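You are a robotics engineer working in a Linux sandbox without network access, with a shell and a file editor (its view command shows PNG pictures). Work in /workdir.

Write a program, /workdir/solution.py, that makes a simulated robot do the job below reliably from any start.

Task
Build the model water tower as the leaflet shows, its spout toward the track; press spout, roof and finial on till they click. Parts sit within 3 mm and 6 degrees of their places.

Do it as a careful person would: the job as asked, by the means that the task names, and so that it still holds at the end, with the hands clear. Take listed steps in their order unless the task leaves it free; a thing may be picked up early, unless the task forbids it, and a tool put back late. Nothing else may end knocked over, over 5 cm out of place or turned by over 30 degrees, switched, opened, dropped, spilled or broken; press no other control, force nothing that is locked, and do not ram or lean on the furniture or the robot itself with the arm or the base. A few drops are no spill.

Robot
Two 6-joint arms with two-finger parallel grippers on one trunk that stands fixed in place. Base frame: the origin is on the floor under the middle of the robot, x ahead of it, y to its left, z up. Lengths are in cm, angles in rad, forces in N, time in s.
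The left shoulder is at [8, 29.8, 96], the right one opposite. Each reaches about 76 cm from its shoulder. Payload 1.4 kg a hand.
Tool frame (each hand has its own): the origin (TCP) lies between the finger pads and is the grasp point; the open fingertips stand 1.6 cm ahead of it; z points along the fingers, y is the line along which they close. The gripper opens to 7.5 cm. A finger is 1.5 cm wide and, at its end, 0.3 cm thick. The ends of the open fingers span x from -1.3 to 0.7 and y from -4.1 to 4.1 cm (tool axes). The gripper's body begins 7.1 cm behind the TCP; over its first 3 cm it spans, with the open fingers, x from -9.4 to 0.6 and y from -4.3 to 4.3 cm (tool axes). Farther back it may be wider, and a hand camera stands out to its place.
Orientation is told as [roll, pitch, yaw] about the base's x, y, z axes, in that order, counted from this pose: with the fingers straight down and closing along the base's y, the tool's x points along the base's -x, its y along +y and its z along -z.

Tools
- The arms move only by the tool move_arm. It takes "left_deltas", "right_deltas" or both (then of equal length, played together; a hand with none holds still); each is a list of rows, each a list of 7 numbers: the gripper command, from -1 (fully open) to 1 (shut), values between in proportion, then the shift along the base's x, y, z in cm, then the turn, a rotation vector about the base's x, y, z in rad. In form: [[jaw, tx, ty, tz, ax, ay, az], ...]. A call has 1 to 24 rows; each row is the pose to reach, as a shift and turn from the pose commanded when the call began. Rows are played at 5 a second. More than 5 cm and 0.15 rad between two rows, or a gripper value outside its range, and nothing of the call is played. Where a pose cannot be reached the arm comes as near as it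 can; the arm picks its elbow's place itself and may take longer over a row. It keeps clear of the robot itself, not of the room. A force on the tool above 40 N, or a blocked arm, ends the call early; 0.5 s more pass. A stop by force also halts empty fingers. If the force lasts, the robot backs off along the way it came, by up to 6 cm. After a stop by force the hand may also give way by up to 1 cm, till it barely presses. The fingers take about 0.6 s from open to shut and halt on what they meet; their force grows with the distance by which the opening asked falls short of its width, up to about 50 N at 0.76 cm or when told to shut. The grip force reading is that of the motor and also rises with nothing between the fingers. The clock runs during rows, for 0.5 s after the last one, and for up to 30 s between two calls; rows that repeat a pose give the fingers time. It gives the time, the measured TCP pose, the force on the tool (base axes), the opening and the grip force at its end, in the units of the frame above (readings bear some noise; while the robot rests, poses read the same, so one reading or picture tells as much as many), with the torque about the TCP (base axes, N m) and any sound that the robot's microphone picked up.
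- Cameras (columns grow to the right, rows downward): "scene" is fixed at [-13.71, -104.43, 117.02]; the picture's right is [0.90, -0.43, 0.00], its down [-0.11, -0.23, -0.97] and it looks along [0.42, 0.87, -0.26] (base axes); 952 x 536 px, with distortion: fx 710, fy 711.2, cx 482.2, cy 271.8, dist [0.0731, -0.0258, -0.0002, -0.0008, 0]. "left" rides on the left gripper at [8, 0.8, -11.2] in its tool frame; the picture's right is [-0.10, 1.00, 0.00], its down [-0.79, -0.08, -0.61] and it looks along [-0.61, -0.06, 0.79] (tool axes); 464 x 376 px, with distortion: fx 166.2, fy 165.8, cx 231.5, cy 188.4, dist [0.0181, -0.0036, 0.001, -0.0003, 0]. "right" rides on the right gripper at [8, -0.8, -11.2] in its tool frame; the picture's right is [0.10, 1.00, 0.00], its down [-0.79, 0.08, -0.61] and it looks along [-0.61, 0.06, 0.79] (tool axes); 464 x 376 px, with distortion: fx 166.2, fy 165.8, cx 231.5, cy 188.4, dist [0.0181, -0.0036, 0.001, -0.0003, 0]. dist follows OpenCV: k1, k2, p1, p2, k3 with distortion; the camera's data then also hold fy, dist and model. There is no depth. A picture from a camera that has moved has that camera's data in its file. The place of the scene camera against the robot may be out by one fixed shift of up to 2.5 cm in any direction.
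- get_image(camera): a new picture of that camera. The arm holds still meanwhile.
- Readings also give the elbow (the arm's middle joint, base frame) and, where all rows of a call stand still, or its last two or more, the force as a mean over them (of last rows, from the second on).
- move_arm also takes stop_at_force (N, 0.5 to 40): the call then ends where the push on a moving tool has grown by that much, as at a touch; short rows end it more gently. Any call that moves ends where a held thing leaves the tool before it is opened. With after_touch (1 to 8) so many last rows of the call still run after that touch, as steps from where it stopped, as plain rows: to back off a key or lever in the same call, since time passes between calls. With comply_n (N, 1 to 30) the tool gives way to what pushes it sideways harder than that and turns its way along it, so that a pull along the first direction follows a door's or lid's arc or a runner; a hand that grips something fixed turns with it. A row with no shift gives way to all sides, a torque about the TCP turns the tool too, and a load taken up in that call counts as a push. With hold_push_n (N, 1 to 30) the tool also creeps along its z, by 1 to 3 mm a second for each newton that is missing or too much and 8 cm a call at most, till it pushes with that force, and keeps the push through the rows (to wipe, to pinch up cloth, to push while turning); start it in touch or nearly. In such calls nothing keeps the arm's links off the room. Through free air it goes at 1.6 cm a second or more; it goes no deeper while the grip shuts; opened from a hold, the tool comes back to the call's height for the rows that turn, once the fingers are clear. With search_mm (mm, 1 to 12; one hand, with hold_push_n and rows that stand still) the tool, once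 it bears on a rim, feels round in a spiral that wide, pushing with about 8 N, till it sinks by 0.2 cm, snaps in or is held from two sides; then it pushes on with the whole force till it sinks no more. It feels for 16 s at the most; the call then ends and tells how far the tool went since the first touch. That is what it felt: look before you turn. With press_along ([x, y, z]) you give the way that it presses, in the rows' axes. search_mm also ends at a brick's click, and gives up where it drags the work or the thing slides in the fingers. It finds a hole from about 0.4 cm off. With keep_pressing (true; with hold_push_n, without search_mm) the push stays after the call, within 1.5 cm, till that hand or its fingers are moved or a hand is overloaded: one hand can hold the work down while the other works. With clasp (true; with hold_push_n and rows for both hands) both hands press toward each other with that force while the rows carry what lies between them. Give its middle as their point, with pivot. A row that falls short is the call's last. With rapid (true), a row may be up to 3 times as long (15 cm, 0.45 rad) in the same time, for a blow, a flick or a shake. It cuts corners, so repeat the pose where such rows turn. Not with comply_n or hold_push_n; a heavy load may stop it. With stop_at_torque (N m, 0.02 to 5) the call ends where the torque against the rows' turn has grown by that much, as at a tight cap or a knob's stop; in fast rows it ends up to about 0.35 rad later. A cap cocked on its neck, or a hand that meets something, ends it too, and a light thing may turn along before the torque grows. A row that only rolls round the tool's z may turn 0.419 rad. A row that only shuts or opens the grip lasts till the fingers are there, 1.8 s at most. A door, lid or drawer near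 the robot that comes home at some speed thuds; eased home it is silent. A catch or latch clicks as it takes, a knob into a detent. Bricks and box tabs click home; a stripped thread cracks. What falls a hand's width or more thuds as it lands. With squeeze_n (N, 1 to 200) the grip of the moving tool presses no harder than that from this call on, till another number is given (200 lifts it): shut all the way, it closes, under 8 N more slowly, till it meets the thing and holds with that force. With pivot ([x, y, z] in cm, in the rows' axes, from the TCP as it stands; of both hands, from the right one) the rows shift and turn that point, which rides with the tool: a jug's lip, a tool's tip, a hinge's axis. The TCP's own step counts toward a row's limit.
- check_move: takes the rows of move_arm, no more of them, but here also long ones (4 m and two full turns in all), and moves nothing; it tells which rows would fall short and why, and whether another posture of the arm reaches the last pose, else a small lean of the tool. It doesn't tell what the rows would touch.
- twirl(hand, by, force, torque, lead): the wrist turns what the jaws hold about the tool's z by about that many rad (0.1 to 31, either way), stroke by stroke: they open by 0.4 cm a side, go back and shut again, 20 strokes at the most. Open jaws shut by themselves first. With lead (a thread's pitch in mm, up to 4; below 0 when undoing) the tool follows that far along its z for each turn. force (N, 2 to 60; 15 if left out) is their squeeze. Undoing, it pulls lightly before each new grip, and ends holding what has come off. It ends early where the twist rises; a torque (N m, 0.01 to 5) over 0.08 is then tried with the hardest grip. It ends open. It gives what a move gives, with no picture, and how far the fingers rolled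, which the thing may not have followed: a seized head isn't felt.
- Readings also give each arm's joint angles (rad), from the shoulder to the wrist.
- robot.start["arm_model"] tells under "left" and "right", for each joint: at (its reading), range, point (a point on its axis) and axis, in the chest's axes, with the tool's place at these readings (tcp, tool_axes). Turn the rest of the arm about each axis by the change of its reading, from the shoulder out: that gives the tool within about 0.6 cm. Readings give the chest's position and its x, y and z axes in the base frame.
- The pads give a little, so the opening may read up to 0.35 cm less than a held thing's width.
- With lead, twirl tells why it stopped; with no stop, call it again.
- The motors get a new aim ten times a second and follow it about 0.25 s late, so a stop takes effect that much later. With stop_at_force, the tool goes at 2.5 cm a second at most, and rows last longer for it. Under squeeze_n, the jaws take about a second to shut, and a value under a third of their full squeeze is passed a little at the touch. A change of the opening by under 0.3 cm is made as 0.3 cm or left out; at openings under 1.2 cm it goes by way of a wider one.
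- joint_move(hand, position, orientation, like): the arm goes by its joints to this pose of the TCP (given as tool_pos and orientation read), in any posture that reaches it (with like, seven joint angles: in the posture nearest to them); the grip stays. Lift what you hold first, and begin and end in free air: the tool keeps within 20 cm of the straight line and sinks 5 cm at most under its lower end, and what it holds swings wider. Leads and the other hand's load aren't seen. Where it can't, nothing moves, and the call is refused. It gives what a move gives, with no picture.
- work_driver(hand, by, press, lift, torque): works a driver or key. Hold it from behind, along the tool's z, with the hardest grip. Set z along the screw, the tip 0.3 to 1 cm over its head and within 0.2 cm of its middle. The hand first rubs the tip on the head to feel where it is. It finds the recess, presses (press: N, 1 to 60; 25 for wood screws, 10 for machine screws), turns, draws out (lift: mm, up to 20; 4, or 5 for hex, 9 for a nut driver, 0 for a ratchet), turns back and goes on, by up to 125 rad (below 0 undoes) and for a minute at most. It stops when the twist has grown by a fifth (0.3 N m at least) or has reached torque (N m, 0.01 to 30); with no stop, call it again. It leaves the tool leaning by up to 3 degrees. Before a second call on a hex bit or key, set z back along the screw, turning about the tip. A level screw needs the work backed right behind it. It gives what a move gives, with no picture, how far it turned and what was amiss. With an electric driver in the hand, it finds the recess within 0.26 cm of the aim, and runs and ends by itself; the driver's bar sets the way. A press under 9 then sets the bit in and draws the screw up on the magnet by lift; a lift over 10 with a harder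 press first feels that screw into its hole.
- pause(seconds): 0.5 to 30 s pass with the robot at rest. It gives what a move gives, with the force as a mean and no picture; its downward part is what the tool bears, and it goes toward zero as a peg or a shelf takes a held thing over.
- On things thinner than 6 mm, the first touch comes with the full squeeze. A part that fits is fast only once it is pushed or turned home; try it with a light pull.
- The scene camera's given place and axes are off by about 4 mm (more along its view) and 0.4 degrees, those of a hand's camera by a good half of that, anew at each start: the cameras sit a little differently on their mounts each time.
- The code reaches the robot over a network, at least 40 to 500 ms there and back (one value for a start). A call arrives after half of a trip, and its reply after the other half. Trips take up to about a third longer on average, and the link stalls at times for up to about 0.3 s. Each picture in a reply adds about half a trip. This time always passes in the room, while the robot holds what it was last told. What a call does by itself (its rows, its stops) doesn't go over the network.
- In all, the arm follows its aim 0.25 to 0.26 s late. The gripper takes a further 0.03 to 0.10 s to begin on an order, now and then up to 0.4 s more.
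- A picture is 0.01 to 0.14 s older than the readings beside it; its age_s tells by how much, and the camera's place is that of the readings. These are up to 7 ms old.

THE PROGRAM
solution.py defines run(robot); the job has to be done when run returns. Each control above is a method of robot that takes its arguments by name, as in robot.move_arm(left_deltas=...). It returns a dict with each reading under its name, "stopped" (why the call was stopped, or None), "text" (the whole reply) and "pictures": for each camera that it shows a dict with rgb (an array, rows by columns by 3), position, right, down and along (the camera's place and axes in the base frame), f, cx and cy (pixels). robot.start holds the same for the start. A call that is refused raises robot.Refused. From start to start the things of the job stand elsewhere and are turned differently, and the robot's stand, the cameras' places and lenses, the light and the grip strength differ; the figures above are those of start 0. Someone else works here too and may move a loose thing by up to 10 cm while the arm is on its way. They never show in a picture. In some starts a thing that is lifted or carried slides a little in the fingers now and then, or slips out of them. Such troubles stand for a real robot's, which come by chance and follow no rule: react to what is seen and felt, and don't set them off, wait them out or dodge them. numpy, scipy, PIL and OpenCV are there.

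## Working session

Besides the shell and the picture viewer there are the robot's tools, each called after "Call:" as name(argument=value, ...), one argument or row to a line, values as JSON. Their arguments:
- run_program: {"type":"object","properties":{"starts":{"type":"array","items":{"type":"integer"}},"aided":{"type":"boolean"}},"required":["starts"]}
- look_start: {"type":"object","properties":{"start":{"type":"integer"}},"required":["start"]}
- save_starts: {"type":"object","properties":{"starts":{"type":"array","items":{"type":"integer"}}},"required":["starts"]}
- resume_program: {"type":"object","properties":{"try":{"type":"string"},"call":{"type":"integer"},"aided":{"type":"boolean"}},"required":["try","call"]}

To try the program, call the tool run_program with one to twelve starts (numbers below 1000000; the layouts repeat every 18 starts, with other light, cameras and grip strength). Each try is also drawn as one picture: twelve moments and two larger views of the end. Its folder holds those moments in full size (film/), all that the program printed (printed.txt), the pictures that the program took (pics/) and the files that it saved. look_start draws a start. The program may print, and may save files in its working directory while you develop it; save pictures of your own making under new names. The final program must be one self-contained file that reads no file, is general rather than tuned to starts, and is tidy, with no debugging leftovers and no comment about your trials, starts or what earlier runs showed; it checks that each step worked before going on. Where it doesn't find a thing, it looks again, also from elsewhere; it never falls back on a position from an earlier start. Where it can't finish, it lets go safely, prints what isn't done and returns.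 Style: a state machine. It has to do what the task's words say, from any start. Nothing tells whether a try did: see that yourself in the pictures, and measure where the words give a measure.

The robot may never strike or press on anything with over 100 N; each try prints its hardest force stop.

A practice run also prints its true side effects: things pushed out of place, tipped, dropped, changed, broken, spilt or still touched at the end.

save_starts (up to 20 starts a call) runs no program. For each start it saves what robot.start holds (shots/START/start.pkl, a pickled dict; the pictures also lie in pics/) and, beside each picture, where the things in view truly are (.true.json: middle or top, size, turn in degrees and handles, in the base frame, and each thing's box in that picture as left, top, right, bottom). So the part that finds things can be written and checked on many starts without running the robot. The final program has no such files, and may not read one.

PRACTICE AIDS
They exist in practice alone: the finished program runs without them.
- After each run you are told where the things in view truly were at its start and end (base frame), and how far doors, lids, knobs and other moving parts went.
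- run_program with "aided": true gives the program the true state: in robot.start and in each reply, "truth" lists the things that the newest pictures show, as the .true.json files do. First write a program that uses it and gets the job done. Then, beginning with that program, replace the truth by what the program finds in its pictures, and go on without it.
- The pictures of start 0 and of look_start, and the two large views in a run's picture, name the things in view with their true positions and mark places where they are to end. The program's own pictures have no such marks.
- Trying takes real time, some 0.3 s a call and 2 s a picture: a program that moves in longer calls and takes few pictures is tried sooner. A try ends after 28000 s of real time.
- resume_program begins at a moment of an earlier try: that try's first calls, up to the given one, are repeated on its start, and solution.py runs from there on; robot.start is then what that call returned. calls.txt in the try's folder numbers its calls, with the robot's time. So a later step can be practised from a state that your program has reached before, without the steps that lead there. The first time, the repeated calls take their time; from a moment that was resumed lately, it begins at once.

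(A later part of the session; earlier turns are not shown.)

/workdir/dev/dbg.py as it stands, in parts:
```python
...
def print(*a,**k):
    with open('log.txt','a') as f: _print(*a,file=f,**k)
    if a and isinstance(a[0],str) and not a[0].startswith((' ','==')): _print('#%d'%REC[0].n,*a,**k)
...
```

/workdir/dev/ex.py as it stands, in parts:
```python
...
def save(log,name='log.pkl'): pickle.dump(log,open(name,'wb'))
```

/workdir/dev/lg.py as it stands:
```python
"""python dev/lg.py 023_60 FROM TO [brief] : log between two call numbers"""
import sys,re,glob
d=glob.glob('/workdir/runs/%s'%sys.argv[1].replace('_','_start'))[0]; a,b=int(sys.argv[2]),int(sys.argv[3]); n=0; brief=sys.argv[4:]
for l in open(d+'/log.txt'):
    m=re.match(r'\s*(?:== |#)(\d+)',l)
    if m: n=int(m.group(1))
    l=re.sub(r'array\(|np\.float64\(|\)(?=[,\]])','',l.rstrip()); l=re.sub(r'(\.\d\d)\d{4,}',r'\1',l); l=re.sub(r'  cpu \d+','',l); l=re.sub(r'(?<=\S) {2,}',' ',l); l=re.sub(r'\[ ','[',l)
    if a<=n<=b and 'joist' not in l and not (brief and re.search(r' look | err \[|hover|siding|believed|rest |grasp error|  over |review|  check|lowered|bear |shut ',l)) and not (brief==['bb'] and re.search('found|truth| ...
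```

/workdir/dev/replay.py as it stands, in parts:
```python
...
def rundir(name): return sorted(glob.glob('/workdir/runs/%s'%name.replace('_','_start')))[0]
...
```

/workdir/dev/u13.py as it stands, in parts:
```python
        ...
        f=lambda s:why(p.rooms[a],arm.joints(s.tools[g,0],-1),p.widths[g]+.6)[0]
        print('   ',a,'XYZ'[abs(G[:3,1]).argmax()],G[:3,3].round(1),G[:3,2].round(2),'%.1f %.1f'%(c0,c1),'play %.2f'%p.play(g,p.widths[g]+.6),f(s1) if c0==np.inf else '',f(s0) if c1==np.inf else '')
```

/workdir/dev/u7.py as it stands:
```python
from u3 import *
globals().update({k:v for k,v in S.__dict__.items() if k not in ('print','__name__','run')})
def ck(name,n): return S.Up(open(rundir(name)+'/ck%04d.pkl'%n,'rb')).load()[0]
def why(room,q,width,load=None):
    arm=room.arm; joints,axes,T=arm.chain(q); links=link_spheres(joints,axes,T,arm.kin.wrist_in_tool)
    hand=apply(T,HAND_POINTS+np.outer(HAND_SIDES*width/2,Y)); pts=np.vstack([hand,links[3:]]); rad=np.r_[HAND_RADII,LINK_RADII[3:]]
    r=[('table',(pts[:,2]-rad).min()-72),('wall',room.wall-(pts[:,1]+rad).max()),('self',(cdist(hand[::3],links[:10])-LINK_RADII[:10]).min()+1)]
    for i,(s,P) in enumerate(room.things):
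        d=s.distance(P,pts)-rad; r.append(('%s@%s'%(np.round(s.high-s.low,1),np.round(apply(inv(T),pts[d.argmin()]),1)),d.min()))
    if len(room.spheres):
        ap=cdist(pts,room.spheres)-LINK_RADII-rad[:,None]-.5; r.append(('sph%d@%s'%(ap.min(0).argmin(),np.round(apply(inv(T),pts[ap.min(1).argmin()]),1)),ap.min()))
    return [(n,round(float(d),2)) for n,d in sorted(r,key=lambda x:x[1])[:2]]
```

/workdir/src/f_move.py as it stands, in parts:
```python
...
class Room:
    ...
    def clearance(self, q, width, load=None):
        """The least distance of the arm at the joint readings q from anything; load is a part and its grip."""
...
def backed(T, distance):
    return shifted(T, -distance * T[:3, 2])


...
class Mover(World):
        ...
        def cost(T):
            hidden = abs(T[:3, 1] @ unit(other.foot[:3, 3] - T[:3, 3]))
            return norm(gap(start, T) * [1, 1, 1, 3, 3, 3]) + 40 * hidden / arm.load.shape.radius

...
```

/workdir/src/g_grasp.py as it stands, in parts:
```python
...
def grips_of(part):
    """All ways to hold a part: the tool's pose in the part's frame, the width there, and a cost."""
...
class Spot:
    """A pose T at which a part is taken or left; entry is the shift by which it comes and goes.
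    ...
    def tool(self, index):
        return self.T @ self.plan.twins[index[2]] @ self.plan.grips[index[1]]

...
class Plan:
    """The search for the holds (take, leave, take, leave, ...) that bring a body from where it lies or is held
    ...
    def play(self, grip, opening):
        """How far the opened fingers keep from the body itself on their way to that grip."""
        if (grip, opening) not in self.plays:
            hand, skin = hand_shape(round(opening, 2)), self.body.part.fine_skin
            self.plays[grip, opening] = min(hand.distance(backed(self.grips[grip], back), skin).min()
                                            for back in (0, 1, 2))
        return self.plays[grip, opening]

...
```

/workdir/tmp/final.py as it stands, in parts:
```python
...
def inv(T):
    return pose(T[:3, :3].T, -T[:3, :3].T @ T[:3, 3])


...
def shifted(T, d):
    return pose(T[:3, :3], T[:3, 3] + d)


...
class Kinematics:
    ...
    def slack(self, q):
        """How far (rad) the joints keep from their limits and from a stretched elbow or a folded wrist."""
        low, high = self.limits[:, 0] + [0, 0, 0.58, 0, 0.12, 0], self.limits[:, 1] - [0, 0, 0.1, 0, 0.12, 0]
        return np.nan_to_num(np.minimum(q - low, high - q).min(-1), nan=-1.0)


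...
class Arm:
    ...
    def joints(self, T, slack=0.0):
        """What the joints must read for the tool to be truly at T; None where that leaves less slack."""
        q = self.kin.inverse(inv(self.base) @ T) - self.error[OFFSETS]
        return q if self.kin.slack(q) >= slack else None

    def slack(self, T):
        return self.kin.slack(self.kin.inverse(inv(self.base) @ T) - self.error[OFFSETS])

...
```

View /workdir/runs/044_start309/film.png

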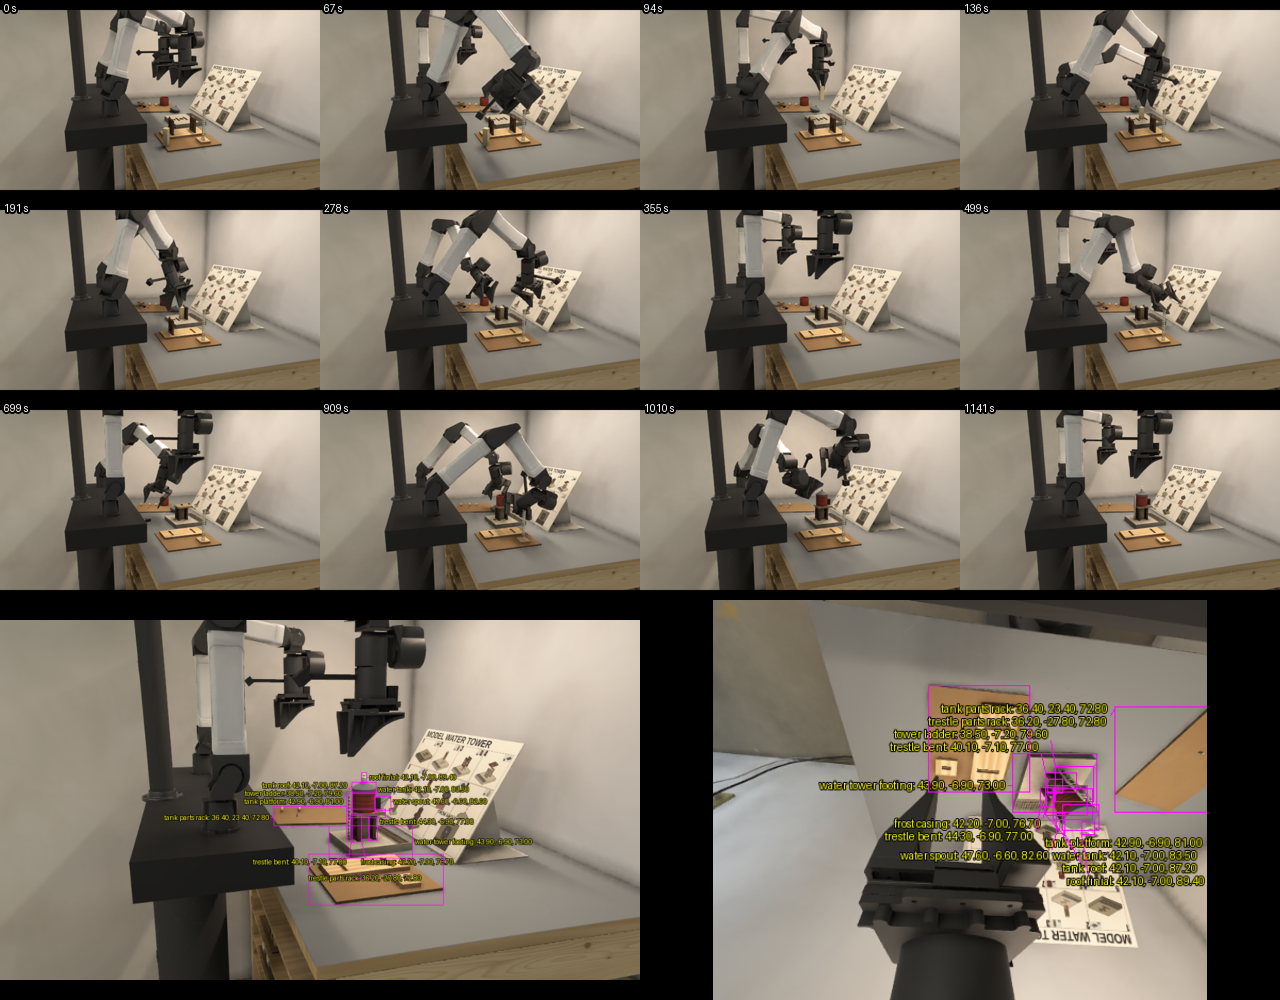

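```bash
cd /workdir; python dev/lg.py 044_309 136 300 | grep -v "review \(ladder\|bent\|tank\|roof\|finial\|spout\|frost\|foot\|trestle\|leaflet\)" | cut -c1-190 | head -110
```

```text
   #136 look l foo[0.55/197] tre[0.61/134] bent[0.50/47]
   #137 look r foo[0.63/192] tre[0.85/173] bent[0.52/76]
   #139 look l foo[0.56/190] tre[0.60/134] bent[0.47/44]
   #140 look r foo[0.67/205] tre[0.86/164] bent[0.53/98]
   #142 look l foo[0.55/184] tre[0.59/134] bent[0.42/46]
   #143 look r foo[0.64/184] tre[0.86/167] bent[0.48/71]
  hover [0. 0.] [-0.018 -0.062 1.119 -0.002 0.002 -0. ]
     over 0.15 sunk 0.10 [1.4 1. 0.4]
     over 0.4 sunk 0.40 [-0.8 -0.3 0.4]
     home sunk 0.78 [2.3 1.3 8. ] 80.51 []
== 146 RELEASE bent mem 271/336
== 149 CHECK bent mem 271/336
   #150 look l foo[0.55/186] tre[0.59/134] bent[0.59/47]
   #151 look r foo[0.64/191] tre[0.85/182] bent[0.58/64]
  check [0.139 0.022 0.005 0.007 -0.016 -0.01 ] lean 0.00
== 151 CHOOSE bent mem 271/336
== 151 INSPECT platform mem 271/336
   #154 look r foo[0.85/47]
   #156 look r foo[0.82/122] tre[0.81/192]
      believed (63, 'platform', [58.638, -17.389, 76.928], [0.997, -0.043, -0.062], '0.36/68! 0.60/96')
      found 71 platform [58.444 -17.033 76.802] [0.994 0.092 -0.062] 0.61/97 0.40/61!
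      found 63 platform [58.638 -17.389 76.928] [0.997 -0.043 -0.062] 0.36/68! 0.60/96
      rest platform [0.002 0.001 -1.075 0.054 -0.065 -0. ] 174.86
== 156 PLAN platform mem 271/336
   plan [('right', [57.3, -17.3, 77.5], [0.83, -0.06, -0.55], 5.8, 7.5, ('right', [27. , -11.2, 74.1], [0. , -0.47, -0.88], 5.8, 7.5, ('right', [27. , -14.1, 73.8], [0. , 0.7 , -0.72], 5.8, 
== 156 TAKE platform mem 272/336
   #159 look r foo[0.64/83] atform[0.54/103 s25]
         ('platform', 1, 13.4, 96, 0.38, 0.54, 0.97, 'TAKEN')
take: the plan for the right hand is out of date
== 159 RECOVER platform mem 272/336
== 159 CHOOSE platform mem 272/336
== 159 INSPECT platform mem 272/336
   #162 look r foo[0.92/28] tre[0.66/143]
   #165 look r foo[0.84/137] tre[0.80/202]
      believed (-14, 'platform', [57.85 , -17.384, 77.334], [0.914, -0.2 , -0.353], '0.10/87! 0.41/97')
      NOT found -14 platform [57.85 -17.384 77.334] [0.914 -0.2 -0.353] 0.10/87! 0.41/97
inspect: the platform is not where it was
== 165 RECOVER platform mem 272/336
== 165 SURVEY platform mem 272/336
      found 62 platform [59.045 -17.621 76.72 ] [0.991 -0.075 -0.112] 0.70/57 0.44/33 0.55/4!
      found 58 platform [58.233 -17.497 76.782] [-0.99 -0.086 0.11 ] 0.47/75 0.44/47 0.59/14
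== 183 CHOOSE platform mem 268/337
== 183 CHECK bent mem 268/337
  check [0.022 0.015 0.059 0.002 0.001 -0.006] lean 0.00
   #186 look r foo[0.68/203] bent[0.73/64]
  check [0.014 0.029 0.051 0.001 0.002 -0.006] lean 0.00
   #189 look r foo[0.68/205] bent[0.80/49]
  check [0.015 0.028 0.06 0. 0.001 -0.006] lean 0.00
== 189 CHOOSE bent mem 268/337
== 189 CHECK bent mem 268/337
   #190 look r foo[0.69/200] bent[0.79/68 s9]
  check [0.017 0.011 0.029 0.003 -0.003 -0.005] lean 0.00
   #193 look r foo[0.69/191] tre[0.72/112] bent[0.58/123]
  check [0.013 -0.001 0.032 0.003 -0.002 -0.005] lean 0.00
== 193 CHOOSE bent mem 268/337
== 193 INSPECT platform mem 268/337
   #195 look l tan[0.63/56]
   #199 look l tan[0.63/89]
      believed (66, 'platform', [27.628, 31.84 , 73.63 ], [0.077, 0.066, -0.995], '0.16/113! 0.30/108!')
      NOT found 117 platform [27.797 32.096 72.982] [0.267 -0.104 -0.958] 0.35/102! 0.36/119!
      NOT found 103 platform [27.993 31.681 73.065] [0.128 -0.083 -0.988] 0.36/101! 0.36/119!
inspect: the platform is not where it was
== 199 RECOVER platform mem 268/337
== 202 SURVEY platform mem 268/337
      found 53 platform [59.129 -17.352 75.766] [0.949 0.098 -0.299] 0.60/81! 0.57/36 0.61/54!
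      found 46 platform [57.999 -17.198 76.824] [-0.98 0.183 0.074] 0.49/117 0.30/60! 0.36/59!
      believed (71, 'roof', [45.537, 12.153, 74.169], [0.258, -0.054, 0.965], '0.56/47 0.65/34 0.51/30 0.49/45')
      found 71 roof [45.537 12.153 74.169] [0.258 -0.054 0.965] 0.56/47 0.65/34 0.51/30 0.49/45
      found 45 roof [44.911 11.922 74.103] [-0.009 -0.14 0.99 ] 0.53/49 0.51/36 0.51/31
== 219 CHOOSE platform mem 267/337
== 219 CHECK bent mem 267/337
  check [0.018 0.021 0.052 -0.002 0.001 -0.007] lean 0.00
   #222 look r foo[0.69/174] tre[0.75/93] bent[0.63/73]
  check [0.018 0.02 0.056 -0.002 0.001 -0.007] lean 0.00
   #225 look r foo[0.69/208] bent[0.83/48]
  check [0.017 0.019 0.059 -0.002 0. -0.007] lean 0.00
== 225 CHOOSE bent mem 267/337
== 225 CHECK bent mem 267/337
   #226 look r foo[0.70/206] bent[0.79/69]
  check [-0.001 -0.002 0.037 0.002 -0.001 -0.005] lean 0.00
   #229 look r foo[0.69/193] tre[0.72/112] bent[0.61/120]
  check [-0.002 -0.008 0.039 0.002 -0. -0.004] lean 0.00
== 229 CHOOSE bent mem 267/337
== 229 INSPECT platform mem 267/337
   #232 look r foo[0.95/21] tre[0.62/113]
   #235 look r foo[0.82/181] tre[0.75/65]
      believed (76, 'platform', [59.213, -17.243, 75.58 ], [0.893, 0.072, -0.443], '0.63/50 0.51/68')
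      found 76 platform [59.213 -17.243 75.58 ] [0.893 0.072 -0.443] 0.63/50 0.51/68
      rest platform [0.059 -0.003 0.168 -0.025 -0.462 0. ] 614.52
== 235 PLAN platform mem 267/337
   plan [('right', [58.6, -17.4, 78.2], [0.71, 0.08, -0.7 ], 5.8, 6.39, ('right', [26.9, -10.1, 74.3], [-0. , -0.34, -0.94], 5.8, 7.5, ('right', [26.9, -11.4, 74.1], [-0. , -0.53, -0.85], 5.
== 235 TAKE platform mem 267/337
   #238 look r foo[0.75/53 s10] atform[0.69/102 s24]
         ('platform', 1, 37.4, 99, 0.28, 0.69, 1.79, 'TAKEN')
take: the plan for the right hand is out of date
== 238 RECOVER platform mem 267/337
== 238 CHOOSE platform mem 267/337
== 238 INSPECT platform mem 267/337
   #242 look r foo[0.93/18 s13] tre[0.65/134 s15]
         ('trestle rack', 1, 48.8, 122, 0.27, 0.65, 1.02, 'TAKEN')
   #245 look r foo[0.73/171 s20] tre[0.62/76]
         ('trestle rack', 1, 21.4, 80, 0.32, 0.62, 0.87, 'TAKEN')
      believed (20, 'platform', [58.183, -17.731, 76.521], [0.878, 0.032, -0.477], '0.55/96! 0.66/102!')
      NOT found 20 platform [58.183 -17.731 76.521] [0.878 0.032 -0.477] 0.55/96! 0.66/102!
inspect: the platform is not where it was
== 245 RECOVER platform mem 267/337
== 245 SURVEY platform mem 267/337
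      found 81 platform [58.762 -17.522 76.802] [0.988 -0.1 -0.122] 0.63/88 0.36/54! 0.77/25
      found 78 platform [58.638 -17.336 76.445] [0.821 -0.022 -0.57 ] 0.63/75 0.59/62 0.81/28
== 263 CHOOSE platform mem 267/337
```

```bash
cd /workdir; python dev/lg.py 044_314 505 565 | grep -v "review \(ladder\|bent\|tank\|finial\|spout\|frost\|foot\|trestle\|leaflet\|platform\)" | cut -c1-190 | head -60; echo ----; python dev/lg.py 044_320 632 700 | cut -c1-170 | head -70
```

```text
   #505 look r foo[0.67/117] tan[0.81/75] atform[0.61/40] tank[0.57/21]
   #506 look l foo[0.83/145] tan[0.78/96] atform[0.72/43] tank[0.84/127]
  hover [0. 0.] [-0.051 0.052 0.899 -0.003 0.002 0. ]
     over 0.15 sunk 0.11 [-2.3 2.4 -0.3]
     over 0.4 sunk 0.37 [-0.9 -0.2 0.5]
     home sunk 0.71 [0.5 -0.4 3.5] 85.84 []
== 509 RELEASE tank mem 274/336
   #511 look r foo[0.70/114] tan[0.82/75] atform[0.59/35]
   #512 look l foo[0.80/148] tan[0.77/83] atform[0.74/41]
  lean 0.18
   #514 look r foo[0.66/119] tan[0.81/75] atform[0.55/37]
   #515 look l foo[0.81/143] tan[0.76/80] atform[0.71/43]
  lean 0.14
== 518 CHECK tank mem 274/336
   #519 look l foo[0.81/157] tan[0.71/114] atform[0.69/35] tank[0.80/117]
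   #520 look r foo[0.65/139] tan[0.82/75] atform[0.66/45 s10] tank[0.69/24]
  check [-0.036 0.081 0.115 0.009 0.002 0. ] lean 0.09
== 520 CHOOSE tank mem 274/336
== 520 INSPECT roof mem 274/336
inspect: there is no clear way for the right arm
== 520 RECOVER roof mem 274/336
== 520 CHOOSE roof mem 274/336
== 520 CHECK tank mem 274/336
   #521 look l foo[0.80/159] tan[0.73/114] atform[0.69/36] tank[0.80/116]
   #522 look r foo[0.65/140] tan[0.81/75] atform[0.67/49] tank[0.68/28]
  check [-0.022 0.067 0.092 0.007 0.001 0. ] lean 0.09
== 522 CHOOSE tank mem 274/336
== 522 INSPECT roof mem 274/336
inspect: there is no clear way for the right arm
== 522 RECOVER roof mem 274/336
== 528 CHOOSE roof mem 274/336
== 528 CHECK tank mem 274/336
  check [-0.019 0.061 0.084 0.006 0. 0. ] lean 0.09
   #530 look l foo[0.82/145] tan[0.76/102] atform[0.71/60] tank[0.73/135]
  check [-0.017 0.05 0.076 0.004 0. 0. ] lean 0.02
   #534 look l foo[0.64/180] atform[0.59/79] tank[0.71/123]
  check [-0.012 0.052 0.068 0.003 0.001 0. ] lean 0.06
== 534 CHOOSE tank mem 274/336
== 534 INSPECT roof mem 274/336
   #537 look l tan[0.72/39] foo[0.90/137]
   #542 look l tan[0.80/133] foo[0.52/110]
      believed (-82, 'roof', [28.346, 14.715, 74.052], [-0.185, -0.035, 0.982], '0.03/74! 0.04/73!')
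      NOT found 55 roof [21.756 20.641 73.831] [0.007 -0.052 0.999] 0.35/32! 0.46/73
      NOT found 34 roof [22.035 20.578 73.328] [-0.63 0.201 -0.75 ] 0.29/29! 0.11/80!
inspect: the roof is not where it was
== 542 RECOVER roof mem 274/336
== 542 SURVEY roof mem 274/336
      found 53 roof [21.647 21.215 73.976] [0.009 -0.001 1. ] 0.56/66 0.11/39! 0.62/52
      found 45 roof [21.682 21.195 72.72 ] [0.008 -0.021 -1. ] 0.50/73 0.15/40! 0.46/61
== 559 CHOOSE roof mem 268/337
== 559 INSPECT roof mem 268/337
   #561 look l tan[0.73/135]
   #563 look l tan[0.79/78] foo[0.68/167]
      believed (83, 'roof', [21.681, 21.209, 73.909], [0.01 , -0.002, 1. ], '0.51/70 0.35/70!')
      found 84 roof [21.711 21.167 73.774] [0.014 -0.002 1. ] 0.51/70 0.35/70!
      found 83 roof [21.681 21.209 73.909] [0.01 -0.002 1. ] 0.51/70 0.35/70!
      rest roof [0. -0. -0.159 -0.002 -0.01 0. ] 2.91
== 563 PLAN roof mem 268/337
   plan [('left', [22.1, 21.2, 74.3], [-0.32, -0. , -0.95], 5.9, 7.5, ('left', [45.8, 2. , 87.6], [0.25, 0.18, -0.95], 5.9, 7.5] 0.84
== 563 TAKE roof mem 268/337
----
== 632 CHECK finial mem 275/337
   #633 look l foo[0.70/92] tan[0.73/94] atform[0.61/33] roof[0.80/46] finial[0.75/19]
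   #634 look r atform[0.49/86] roof[0.90/34] finial[0.68/18]
  check [0.071 0.002 0.012 0.005 -0.008 0. ] lean -0.01
== 634 CHOOSE finial mem 275/337
== 634 REGRIP finial mem 275/337
   plan [('left', [51.9, 4.5, 90.3], [0.18, -0.36, -0.92], 1.3, 3.0)]
   #640 look l foo[0.63/180] roof[0.83/52] finial[0.44/21]
   #642 look l foo[0.64/184] roof[0.82/54] finial[0.54/24]
   #644 look l foo[0.68/185] roof[0.85/51] finial[0.72/28]
  grasp error [-0.014 0.007 0.083 0.004 0.002 0.005]
  shut 1.19 1.3 [0. 0.7 -0.3]
== 646 PRESS finial mem 275/337
     bear left 4.0 [-6. 3.2 1.5] [0. 0.03 -0.16 0.005 0.004 -0. ]
     bear left 8.0 [0.3 0.3 9.2] [-0.08 0.02 -0.3 0.002 0.003 0.001]
     bear left 12.0 [1.9 -1.2 15. ] [-0.01 0.07 -0.41 0.001 0.003 0.001]
     bear left 16.0 [0.5 -0.8 18. ] [-0.08 0.06 -0.51 0.003 0.001 0.002]
   #651 TEXT heard: snap
     bear left 20.0 [-2.5 1. 20. ] [-0.23 0.11 -0.75 0.006 0.007 0.003]
== 652 RELEASE finial mem 275/337
   #653 TEXT heard: pop
   #654 look r foo[0.75/119] tan[0.85/99] atform[0.51/21] roof[0.75/25]
   #655 look l foo[0.73/193] atform[0.58/62] roof[0.83/51]
         ('platform', 1, 5.0, 81, 0.52, 0.56, 0.08, 'TAKEN')
  lean -0.07
== 658 CHECK finial mem 275/337
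   #659 look l foo[0.66/182] atform[0.57/58] roof[0.84/53] finial[0.46/22]
  check [0.018 0.03 0.058 0.009 0.014 0. ] lean 0.00
   #663 look l foo[0.97/79] tan[0.85/170] atform[0.73/66] roof[0.81/57] finial[0.83/27]
  check [0.019 -0.009 -0.001 0.009 0.012 0. ] lean -0.01
== 663 CHOOSE finial mem 275/337
== 663 REGRIP finial mem 275/337
   plan [('left', [51.5, 4.4, 90.3], [0.33, -0.21, -0.92], 1.3, 3.0)]
   #665 look l foo[0.74/191 s10] tan[0.83/6] roof[0.81/54] finial[0.69/14]
   #667 look l foo[0.75/167] roof[0.80/58] finial[0.54/16]
   #669 look l foo[0.77/159] roof[0.79/57] finial[0.65/16]
  grasp error [-0.018 -0.07 0.022 0.001 0.001 0.003]
  shut 1.19 1.3 [2.1 -0.3 0.8]
== 671 PRESS finial mem 275/337
     bear left 4.0 [-4.1 2.5 2.5] [-0.01 0.07 -0.13 0.002 0.001 0.002]
     bear left 8.0 [3.1 -1.6 10.5] [-0.04 0.08 -0.25 -0. -0.002 0.002]
     bear left 12.0 [-3.6 1.6 11.7] [-0.07 0.03 -0.39 0.005 0.005 -0. ]
   #675 TEXT heard: snap
     bear left 16.0 [0.1 -0.3 18.8] [-0.14 0.02 -0.58 0.007 0.006 -0.001]
== 676 RELEASE finial mem 275/337
   #678 look r foo[0.75/122] tan[0.89/96] atform[0.49/19] roof[0.77/25]
   #679 look l foo[0.75/182] atform[0.62/63] roof[0.83/58]
  lean 0.10
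== 682 CHECK finial mem 275/337
   #683 look l foo[0.76/215] tan[0.74/13] atform[0.60/50] roof[0.78/54] finial[0.75/17]
  check [0.036 0.043 -0.135 -0.006 0.016 0. ] lean 0.10
   #685 look l foo[0.96/73] tan[0.86/172 s11] atform[0.69/64] roof[0.80/58] finial[0.80/27]
  check [0.05 0.014 -0.198 0.012 0.025 0. ] lean 0.07
== 685 CHOOSE finial mem 275/337
== 685 INSPECT ladder mem 275/337
   #688 look r tre[0.70/144] foo[0.78/102]
   #691 look r tre[0.74/254] foo[0.72/95]
      review ladder 0.70/98 0.63/169
== 691 PLAN ladder mem 275/337
   plan [('left', [45.6, -26.7, 82.6], [0.03, -0.98, -0.2 ], 0.3, 2.0, ('left', [52.3, 8.3, 83. ], [0.82, -0.53, -0.21], 0.3, 0.89] 9.45
== 691 TAKE ladder mem 275/337
   #695 look l tre[0.88/83] ladder[0.73/88]
   #699 look l tre[0.88/115] ladder[0.78/93]
```

```bash
cd /workdir; python dev/lg.py 044_309 0 22 | grep -i "platform\|leaflet" | cut -c1-190; python dev/lg.py 044_309 263 345 | grep -v "review \(ladder\|bent\|tank\|roof\|finial\|spout\|frost\|foot\|trestle\|leaflet\)" | grep -i "platform\|atform" | cut -c1-190 | head -40; ls runs/044_start309/pics | sed -n 1,14p | tr '\n' ' '; ls runs/044_start309/pics | grep -E "^(19[0-9]|30[0-9])" | tr '\n' ' '
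```

```text
      found 94 platform [58.65 -17.383 76.963] [0.997 -0.04 -0.059] 0.70/73 0.45/48 0.67/31
      found 83 platform [58.648 -17.401 77.115] [0.99 -0.131 -0.052] 0.67/74 0.37/54! 0.83/30
== 263 CHOOSE platform mem 267/337
== 263 INSPECT platform mem 267/337
      believed (28, 'platform', [58.77 , -17.516, 76.797], [0.988, -0.099, -0.122], '0.29/81! 0.27/92!')
      found 109 platform [59.022 -17.478 75.838] [0.885 0.049 -0.464] 0.76/100 0.50/94
      found 83 platform [58. -17.712 76.404] [-0.867 -0.015 0.498] 0.58/136 0.43/133
      rest platform [0.063 -0.001 -0.1 -0.01 -0.483 -0. ] 901.82
== 267 PLAN platform mem 267/337
== 267 TAKE platform mem 267/337
   #269 look r foo[0.87/72] atform[0.65/102 s18]
         ('platform', 1, 12.6, 97, 0.54, 0.65, 1.41, 'TAKEN')
== 269 RECOVER platform mem 267/337
== 269 CHOOSE platform mem 267/337
== 269 INSPECT platform mem 267/337
      believed (14, 'platform', [57.915, -17.526, 76.528], [0.881, 0.066, -0.469], '0.69/101! 0.48/100!')
      found 82 platform [58.35 -17.164 75.892] [-0.868 -0.006 0.496] 0.52/78 0.49/126
      found 73 platform [58.906 -17.47 76.278] [0.968 -0.13 -0.213] 0.36/87! 0.61/81
      rest platform [-0.07 -0.002 0.089 0.013 -0.519 0. ] 937.49
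== 274 PLAN platform mem 267/337
== 274 TAKE platform mem 267/337
   #277 look r foo[0.58/127] tre[0.88/24] atform[0.58/125 s11]
         ('platform', 1, 30.7, 117, 0.37, 0.58, 1.66, 'TAKEN')
== 277 RECOVER platform mem 267/337
== 279 CHOOSE platform mem 267/337
== 279 INSPECT platform mem 267/337
      believed (-66, 'platform', [57.04 , -17.894, 76.211], [-0.878, 0.009, 0.479], '0.22/104! 0.31/131!')
      NOT found -66 platform [57.04 -17.894 76.211] [-0.878 0.009 0.479] 0.22/104! 0.31/131!
inspect: the platform is not where it was
== 284 RECOVER platform mem 267/337
== 284 SURVEY platform mem 267/337
      found 68 platform [27.643 31.821 74.136] [-0.321 0.07 0.945] 0.48/96 0.66/79
      found 57 platform [27.843 31.744 73.225] [0.329 -0.06 -0.942] 0.44/73 0.66/57
== 302 CHOOSE platform mem 270/337
== 302 INSPECT platform mem 270/337
      believed (153, 'platform', [27.679, 31.803, 74.073], [-0.322, 0.065, 0.945], '0.46/145 0.60/137')
      found 153 platform [27.679 31.803 74.073] [-0.322 0.065 0.945] 0.46/145 0.60/137
      found 69 platform [27.503 33.09 75.074] [-0.551 0.79 0.267] 0.11/148! 0.19/85!
      rest platform [-0.001 0. 0.413 0.066 0.328 0. ] 481.02
== 307 PLAN platform mem 270/337
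== 307 TAKE platform mem 270/337
   #310 look l tan[0.67/62] foo[0.56/137 s17] atform[0.52/104]
000_left.json 000_left.png 000_right.json 000_right.png 000_scene.json 000_scene.png 001_left.json 001_left.png 002_right.json 002_right.png 005_left.json 005_left.png 008_left.json 008_left.png 193_right.json 193_right.png 196_left.json 196_left.png 198_left.json 198_left.png 302_right.json 302_right.png 304_right.json 304_right.png 306_right.json 306_right.png 308_right.json 308_right.png 
```

```bash
cd /workdir; python - <<'EOF'
from PIL import Image
import glob
d='runs/044_start309/pics/'
fs=[f for f in sorted(glob.glob(d+'*.png')) if any(f.split('/')[-1].startswith(p) for p in ('153_','155_','196_','198_','304_','306_'))]
print(fs)
ims=[Image.open(f).convert('RGB') for f in fs[:6]]
W=Image.new('RGB',(464*3,376*2))
for i,im in enumerate(ims): W.paste(im,(464*(i%3),376*(i//3)))
W.save('m.png')
EOF
```

```text
['runs/044_start309/pics/196_left.png', 'runs/044_start309/pics/198_left.png', 'runs/044_start309/pics/304_right.png', 'runs/044_start309/pics/306_right.png']
```

View /workdir/m.png

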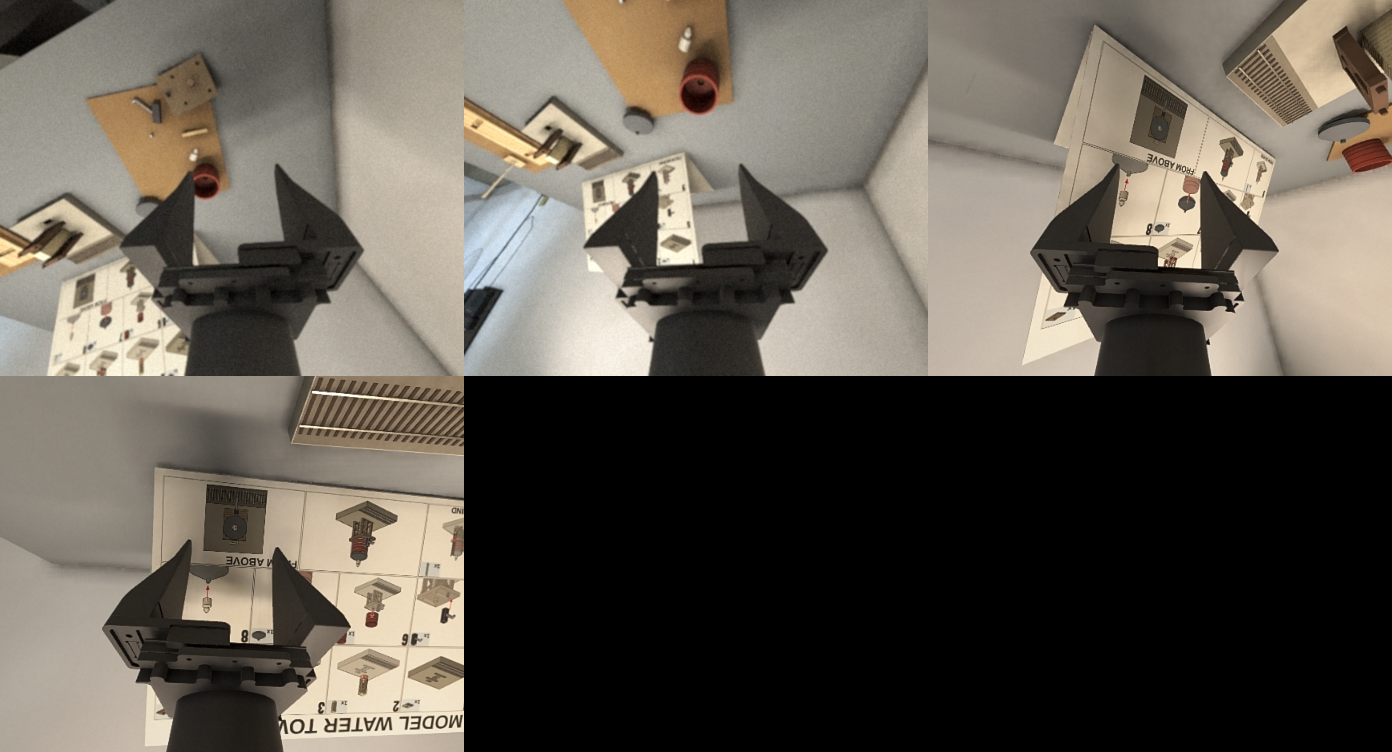

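```bash
cd /workdir; python dev/lg.py 044_320 685 982 bb | grep -v "== .*\(PLAN\)" | cut -c1-230 | head -70
```

```text
   plan [('left', [45.6, -26.7, 82.6], [0.03, -0.98, -0.2 ], 0.3, 2.0, ('left', [52.3, 8.3, 83. ], [0.82, -0.53, -0.21], 0.3, 0.89] 9.45
== 691 TAKE ladder mem 275/337
== 707 EXAMINE ladder mem 275/337
   plan [('left', [45.6, -26.9, 88.6], [0.84, -0.5 , -0.21], 0.29, None, ('left', [32.5, -5.8, 74.8], [0.2 , 0.09, -0.98], 0.29, 1.99, ('left', [32.4, -5.9, 74.9], [0.19, 0.11, -0.98], 0.3, 2.0, ('left', [52.3, 8.3,
== 715 SET_DOWN ladder mem 275/337
         ('footing', 1, 4.7, 46, 0.55, 0.72, 0.63, 'TAKEN')
         ('footing', 1, 9.3, 145, 0.64, 0.65, 0.7, 'TAKEN')
   plan [('left', [32.5, -5.9, 74.9], [0.21, 0.11, -0.97], 0.3, 2.0, ('left', [52.1, 8.3, 83. ], [0.82, -0.53, -0.21], 0.3, 0.89] 8.35
== 736 TAKE ladder mem 275/337
         ('footing', 1, 6.9, 47, 0.46, 0.66, 0.82, 'TAKEN')
== 748 EXAMINE ladder mem 275/337
         ('footing', 1, 44.3, 178, 0.45, 0.67, 0.7, 'TAKEN')
   plan [('left', [32.5, -6.1, 83. ], [0.15, 0.18, -0.97], 0.26, None, ('left', [35.2, 4.4, 74.6], [-0.12, -0.19, -0.97], 0.26, 1.96, ('left', [35.2, 4.5, 74.9], [-0.11, -0.19, -0.98], 0.3, 2.0, ('left', [52.2, 8.3,
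== 756 SET_DOWN ladder mem 278/337
   plan [('left', [35.1, 4.3, 74.9], [-0.1 , -0.2 , -0.97], 0.3, 2.0, ('left', [52.2, 8.3, 83. ], [0.82, -0.53, -0.21], 0.3, 0.89] 8.29
== 774 TAKE ladder mem 278/337
== 790 EXAMINE ladder mem 278/337
   plan [('left', [35.2, 4.3, 82.8], [-0.11, -0.2 , -0.97], 0.26, None, ('left', [32.1, -1. , 74.6], [0.14, 0.19, -0.97], 0.26, 1.96, ('left', [32.1, -1.1, 74.9], [0.11, 0.19, -0.98], 0.3, 2.0, ('left', [52.2, 8.3, 
== 797 SET_DOWN ladder mem 278/337
   plan [('left', [32.2, -0.9, 74.9], [0.12, 0.18, -0.98], 0.3, 2.0, ('left', [52.2, 8.3, 83. ], [0.82, -0.53, -0.21], 0.3, 0.89] 8.27
== 815 TAKE ladder mem 278/337
== 825 EXAMINE ladder mem 278/337
   plan [('left', [32.2, -0.9, 82.7], [0.13, 0.18, -0.98], 0.26, None, ('left', [33.7, -1.4, 74.6], [-0.01, 0.23, -0.97], 0.26, 1.96, ('left', [33.7, -1.5, 74.9], [-0. , 0.22, -0.98], 0.3, 2.0, ('left', [52.2, 8.2, 
== 833 SET_DOWN ladder mem 278/337
   plan [('left', [33.7, -1.5, 74.9], [-0.01, 0.22, -0.98], 0.3, 2.0, ('left', [52.2, 8.2, 83. ], [0.82, -0.53, -0.21], 0.3, 0.89] 8.25
== 851 TAKE ladder mem 278/337
         ('ladder', 1, 18.7, 96, 0.8, 0.96, 0.44, 'TAKEN')
== 863 EXAMINE ladder mem 278/337
   plan [('left', [33.4, -1.3, 82.7], [0.14, 0.2 , -0.97], 0.26, None, ('left', [46.4, 24.8, 75.3], [-0.2 , -0.13, -0.97], 0.26, 1.96, ('left', [46.4, 24.8, 75.5], [-0.19, -0.11, -0.98], 0.3, 2.0, ('left', [52.2, 8.
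== 871 SET_DOWN ladder mem 278/337
   plan [('left', [46.2, 24.8, 75.5], [-0.19, -0.11, -0.98], 0.3, 2.0, ('left', [52.2, 8.2, 83. ], [0.82, -0.53, -0.21], 0.3, 0.89] 8.27
== 889 TAKE ladder mem 278/337
== 899 EXAMINE ladder mem 278/337
   plan [('left', [46.4, 27. , 82.7], [-0.14, -0.18, -0.97], 0.26, None, ('left', [45.2, 26. , 75. ], [-0.11, -0.21, -0.97], 0.26, 1.96, ('left', [45.2, 26. , 75.5], [-0.11, -0.19, -0.98], 0.3, 2.0, ('left', [52.2, 
== 910 SET_DOWN ladder mem 278/337
   plan [('left', [45.2, 25.7, 75.5], [-0.11, -0.19, -0.98], 0.3, 2.0, ('left', [52.2, 8.2, 83. ], [0.82, -0.53, -0.21], 0.3, 0.89] 8.26
== 926 TAKE ladder mem 278/337
== 937 EXAMINE ladder mem 278/337
   plan [('left', [45.3, 26.8, 82.7], [-0.13, -0.18, -0.97], 0.26, None, ('left', [52.3, 8.3, 83.1], [0.8 , -0.56, -0.21], 0.26, 0.86] 5.24
== 947 FIT ladder mem 278/337
     home sunk 0.84 [-0.8 0.2 3.3] 84.49 [85.13]
== 975 RELEASE ladder mem 278/337
== 978 CHECK ladder mem 278/337
== 980 FINISH ladder mem 278/337
the water tower is built
```

```bash
cd /workdir; awk '/== .*INSPECT spout/{f=1} /== .*FIT spout/{f=0} f' runs/044_start323/log.txt | grep -E "^== |plan |found|rest |shut" | grep -v "CHOOSE\|PLAN" | sed -E 's/array\(//g; s/np.float64//g; s/ +/ /g; s/cpu.*//' | cut -c1-250 | head -60
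```

```text
== 221 INSPECT spout 
 found 49 spout [27.332 23.928 73.287] [-0.981 -0.192 -0.005] 0.56/66 0.59/64
 found 48 spout [27.223 24.027 73.256] [-0.984 -0.181 -0.001] 0.53/66 0.62/65
 rest spout [ 0. -0. -0.053 -0.008 -0.001 0. ] 0.8930935570441298
 plan [('left', [27. , 25.5, 74.7]), [-0. , 0.01, -1. ]), 3.0, 4.7), ('left', [46.8, 21.3, 74. ]), [ 0., -0., -1.]), 3.0, 4.7), ('left', [46.8, 22. , 73.8]), [-0. , -0.5 , -0.87]), 3.0, 4.0), ('left', [48.9, 11.5, 73.7]), [ 0.62, -0.36, -0.7 ]), 3.0,
== 228 TAKE spout 
 shut 2.9 3.0 [0.4 0. 0.3]
 plan [('left', [27. , 25.6, 76.9]), [ 0.03, -0.08, -1. ]), 2.9, None), ('left', [46.7, 21.2, 74. ]), [-0. , 0.03, -1. ]), 2.9, 4.6), ('left', [46.8, 22. , 73.8]), [-0. , -0.5 , -0.87]), 3.0, 4.0), ('left', [48.4, 11.5, 73.7]), [ 0.62, -0.36, -0.7 ])
== 242 SET_DOWN spout 
== 253 INSPECT spout 
 found 72 spout [46.798 22.691 72.588] [ 1. 0.004 -0.006] 0.63/57 0.65/68
 found 71 spout [46.727 22.651 72.656] [ 1. 0.006 -0.01 ] 0.66/68 0.61/57
 rest spout [-0. 0.001 -0.013 -0.045 -0.006 0. ] 6.141391093988893
 plan [('left', [46.7, 21.8, 73.8]), [-0. , -0.47, -0.88]), 3.0, 4.7), ('left', [48.4, 11.5, 73.7]), [ 0.62, -0.36, -0.7 ]), 3.0, 4.7), ('left', [48.5, 9.8, 73.9]), [ 0.2 , 0.35, -0.91]), 1.15, 2.8499999999999996), ('left', [34.2, 10.1, 83.9]), [-0.4
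== 258 TAKE spout 
 shut 2.9 3.0 [ 1.4 0.3 -0.4]
 plan [('left', [46.7, 21.6, 76.4]), [ 0. , -0.48, -0.88]), 2.9, None), ('left', [49.3, 10.9, 73.8]), [ 0. , -0.5 , -0.86]), 2.9, 4.6), ('left', [49.3, 11. , 73.8]), [-0. , -0.5 , -0.87]), 3.0, 4.7), ('left', [48.9, 11.5, 73.7]), [ 0.62, -0.36, -0.7 
== 274 SET_DOWN spout 
== 283 INSPECT spout 
 found 68 spout [49.463 11.722 72.565] [ 1. 0.007 -0.005] 0.64/60 0.60/68
 found 68 spout [49.47 11.686 72.41 ] [1. 0.005 0.016] 0.66/67 0.54/60
 rest spout [-0. 0.002 0.01 -0.053 -0.005 -0. ] 8.321131378340432
 plan [('left', [49.4, 10.8, 73.8]), [ 0. , -0.47, -0.88]), 3.0, 4.7), ('left', [48.9, 11.5, 73.7]), [ 0.62, -0.36, -0.7 ]), 3.0, 4.7), ('left', [48.9, 9.8, 73.9]), [ 0.2 , 0.35, -0.91]), 1.15, 2.8499999999999996), ('left', [34.6, 10.7, 83.8]), [-0.4
== 289 TAKE spout 
 shut 2.9 3.0 [1.7 0.3 0.5]
 plan [('left', [49.3, 10.8, 76. ]), [ 0. , -0.47, -0.88]), 2.9, None), ('left', [48.8, 9.1, 73.7]), [ 0. , -0.47, -0.88]), 2.9, 4.6)] inf
== 305 SET_DOWN spout 
== 314 INSPECT spout 
 found 64 spout [48.821 9.896 72.416] [ 1. 0.019 -0.006] 0.60/59 0.59/68
 found 64 spout [48.851 9.842 72.299] [1. 0.015 0.011] 0.65/68 0.51/60
 rest spout [-0. 0.002 0.159 -0.055 -0.007 -0. ] 11.573360956702208
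 plan [('left', [48.8, 9. , 73.8]), [ 0.01, -0.47, -0.88]), 3.0, 4.7), ('left', [48.9, 11.5, 73.7]), [ 0.62, -0.36, -0.7 ]), 3.0, 4.7), ('left', [49. , 9.8, 73.9]), [ 0.2 , 0.35, -0.91]), 1.15, 2.8499999999999996), ('left', [34.6, 10.7, 83.9]), [-0.4
== 321 TAKE spout 
 shut 2.9 3.0 [-1.5 0. 0.9]
 plan [('left', [48.9, 9.1, 76. ]), [ 0.02, -0.47, -0.88]), 2.9, None), ('left', [48.9, 11.4, 73.7]), [ 0.62, -0.36, -0.7 ]), 2.9, 4.6), ('left', [49. , 9.8, 73.9]), [ 0.2 , 0.35, -0.91]), 1.15, 2.8499999999999996), ('left', [34.6, 10.7, 83.9]), [-0.
== 333 SET_DOWN spout 
== 343 INSPECT spout 
 found 68 spout [49.458 11.031 73.906] [-0.504 -0.863 -0.014] 0.69/64 0.54/62
 found 36 spout [50.018 10.69 73.955] [-0.503 -0.864 -0.013] 0.48/67 0.53/61!
 rest spout [-0.001 0. 0.212 0.017 0.058 -0. ] 16.205208629700866
 plan [('left', [49.1, 10.4, 73.8]), [ 0.06, -0.02, -1. ]), 1.15, 2.8499999999999996), ('left', [49.3, 10.3, 74. ]), [ 0., 0., -1.]), 1.15, 2.8499999999999996), ('left', [49. , 9.8, 73.9]), [ 0.2 , 0.35, -0.91]), 1.15, 2.8499999999999996), ('left', [
== 347 TAKE spout 
 shut 1.08 1.15 [-2.3 0.8 -0.6]
 plan [('left', [49. , 10.3, 76.1]), [ 0.04, -0.01, -1. ]), 1.08, None), ('left', [47.1, 22.3, 73.9]), [-0.03, 0.03, -1. ]), 1.08, 2.7800000000000002), ('left', [47. , 22.9, 73.9]), [ 0. , -0.41, -0.91]), 1.15, 2.8499999999999996), ('left', [34.7, 10
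== 357 SET_DOWN spout 
== 367 INSPECT spout 
 found 60 spout [47.098 21.547 74.236] [ 0.018 0.999 -0.038] 0.67/50 0.63/59
 found 59 spout [47.101 21.649 74.008] [ 0.013 0.999 -0.033] 0.66/50 0.65/59
 rest spout [-0. 0.001 0.108 0.033 0.002 0. ] 4.301905333708584
 plan [('left', [47.1, 23. , 73.9]), [-0. , -0.43, -0.9 ]), 1.15, 2.8499999999999996), ('left', [34.6, 10. , 83.8]), [-0.42, -0.82, -0.4 ]), 1.15, 2.8499999999999996)] 7.343502159118316
== 373 TAKE spout 
 shut 1.06 1.15 [ 0.9 0.3 -0.2]
 plan [('left', [47. , 22.7, 76.1]), [-0.01, -0.42, -0.91]), 1.06, None), ('left', [34.2, 10.1, 83.9]), [-0.42, -0.8 , -0.43]), 1.06, 2.76)] 1.5710119905782443
```

```bash
cd /workdir/dev; cat > t_c.py <<'EOF'
from u7 import *
import re
L=open(rundir('044_320')+'/log.txt').read()
for n in (715,756,797,833,871,910,947):
    w=ck('044_320',n); b=w.body; st=w.step; arm=b.holder
    plan=Plan(w,b,grips_of(b.part)); sp=Spot(plan,st.seat,0.05,st.entry); a=w.arms.index(arm)
    for t in range(2):
        T=sp.tool((a,0,t))
        if not np.isfinite(sp.cost[a,0,t]):
            print(n,t,'slack',arm.slack(np.array([T,backed(T,3.5),shifted(T,st.entry)])).round(3)); continue
        op=plan.widths[0]+0.6
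        print(n,t,'cost %.2f'%sp.cost[a,0,t],'grip',inv(b.T)[:3,3].round(2),'play %.2f'%plan.play(0,op),[why(plan.rooms[a],arm.joints(P,-1),op)[0] for P in (T,)],[round(plan.rooms[a].clearance(arm.joints(P,-1),op),2) for P in (T,backed(T,1.75),backed(T,3.5),shifted(T,st.entry))])
w=ck('044_323',305); b=w.body; st=w.step; arm=b.holder
print(b.name, arm and arm.name, w.troubles)
EOF
OMP_NUM_THREADS=1 python t_c.py 2>&1 | cut -c1-260
```

```text
715 0 cost 1.86 grip [-1.89 -0.05  9.67] play 0.28 [('[5.6 5.6 5. ]@[-1.5 -0.9  0.4]', 0.04)] [0.04, 0.88, 1.63, 1.05]
715 1 slack [-1. -1. -1.]
756 0 cost 1.65 grip [-1.75 -0.02  9.75] play 0.27 [('[5.6 5.6 5. ]@[-1.5 -0.9  0.4]', 0.02)] [0.02, 0.84, 1.74, 1.03]
756 1 slack [-1. -1. -1.]
797 0 cost 1.58 grip [-1.66 -0.04  9.71] play 0.26 [('[5.6 5.6 5. ]@[-1.5 -0.9  0.4]', 0.0)] [0.0, 0.78, 1.71, 1.0]
797 1 slack [-1. -1. -1.]
833 0 cost 1.62 grip [-1.69 -0.01  9.69] play 0.27 [('[5.6 5.6 5. ]@[-1.5 -0.9  0.4]', 0.01)] [0.01, 0.83, 1.67, 1.01]
833 1 slack [-1. -1. -1.]
871 0 cost 1.40 grip [-1.81  0.    9.76] play 0.27 [('[5.6 5.6 5. ]@[-1.5 -0.9  0.4]', 0.04)] [0.04, 0.9, 1.77, 1.05]
871 1 slack [-1. -1. -1.]
910 0 cost 1.42 grip [-1.56  0.    9.75] play 0.27 [('[5.6 5.6 5. ]@[-1.5 -0.9  0.4]', -0.0)] [-0.0, 0.77, 1.76, 0.98]
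910 1 slack [-1. -1. -1.]
947 0 cost 1.64 grip [-1.98  0.05  9.89] play 0.26 [('[5.6 5.6 5. ]@[-1.5 -0.9  0.4]', 0.18)] [0.18, 1.04, 1.87, 1.17]
947 1 slack [-1. -1. -1.]
spout left 0.5
```

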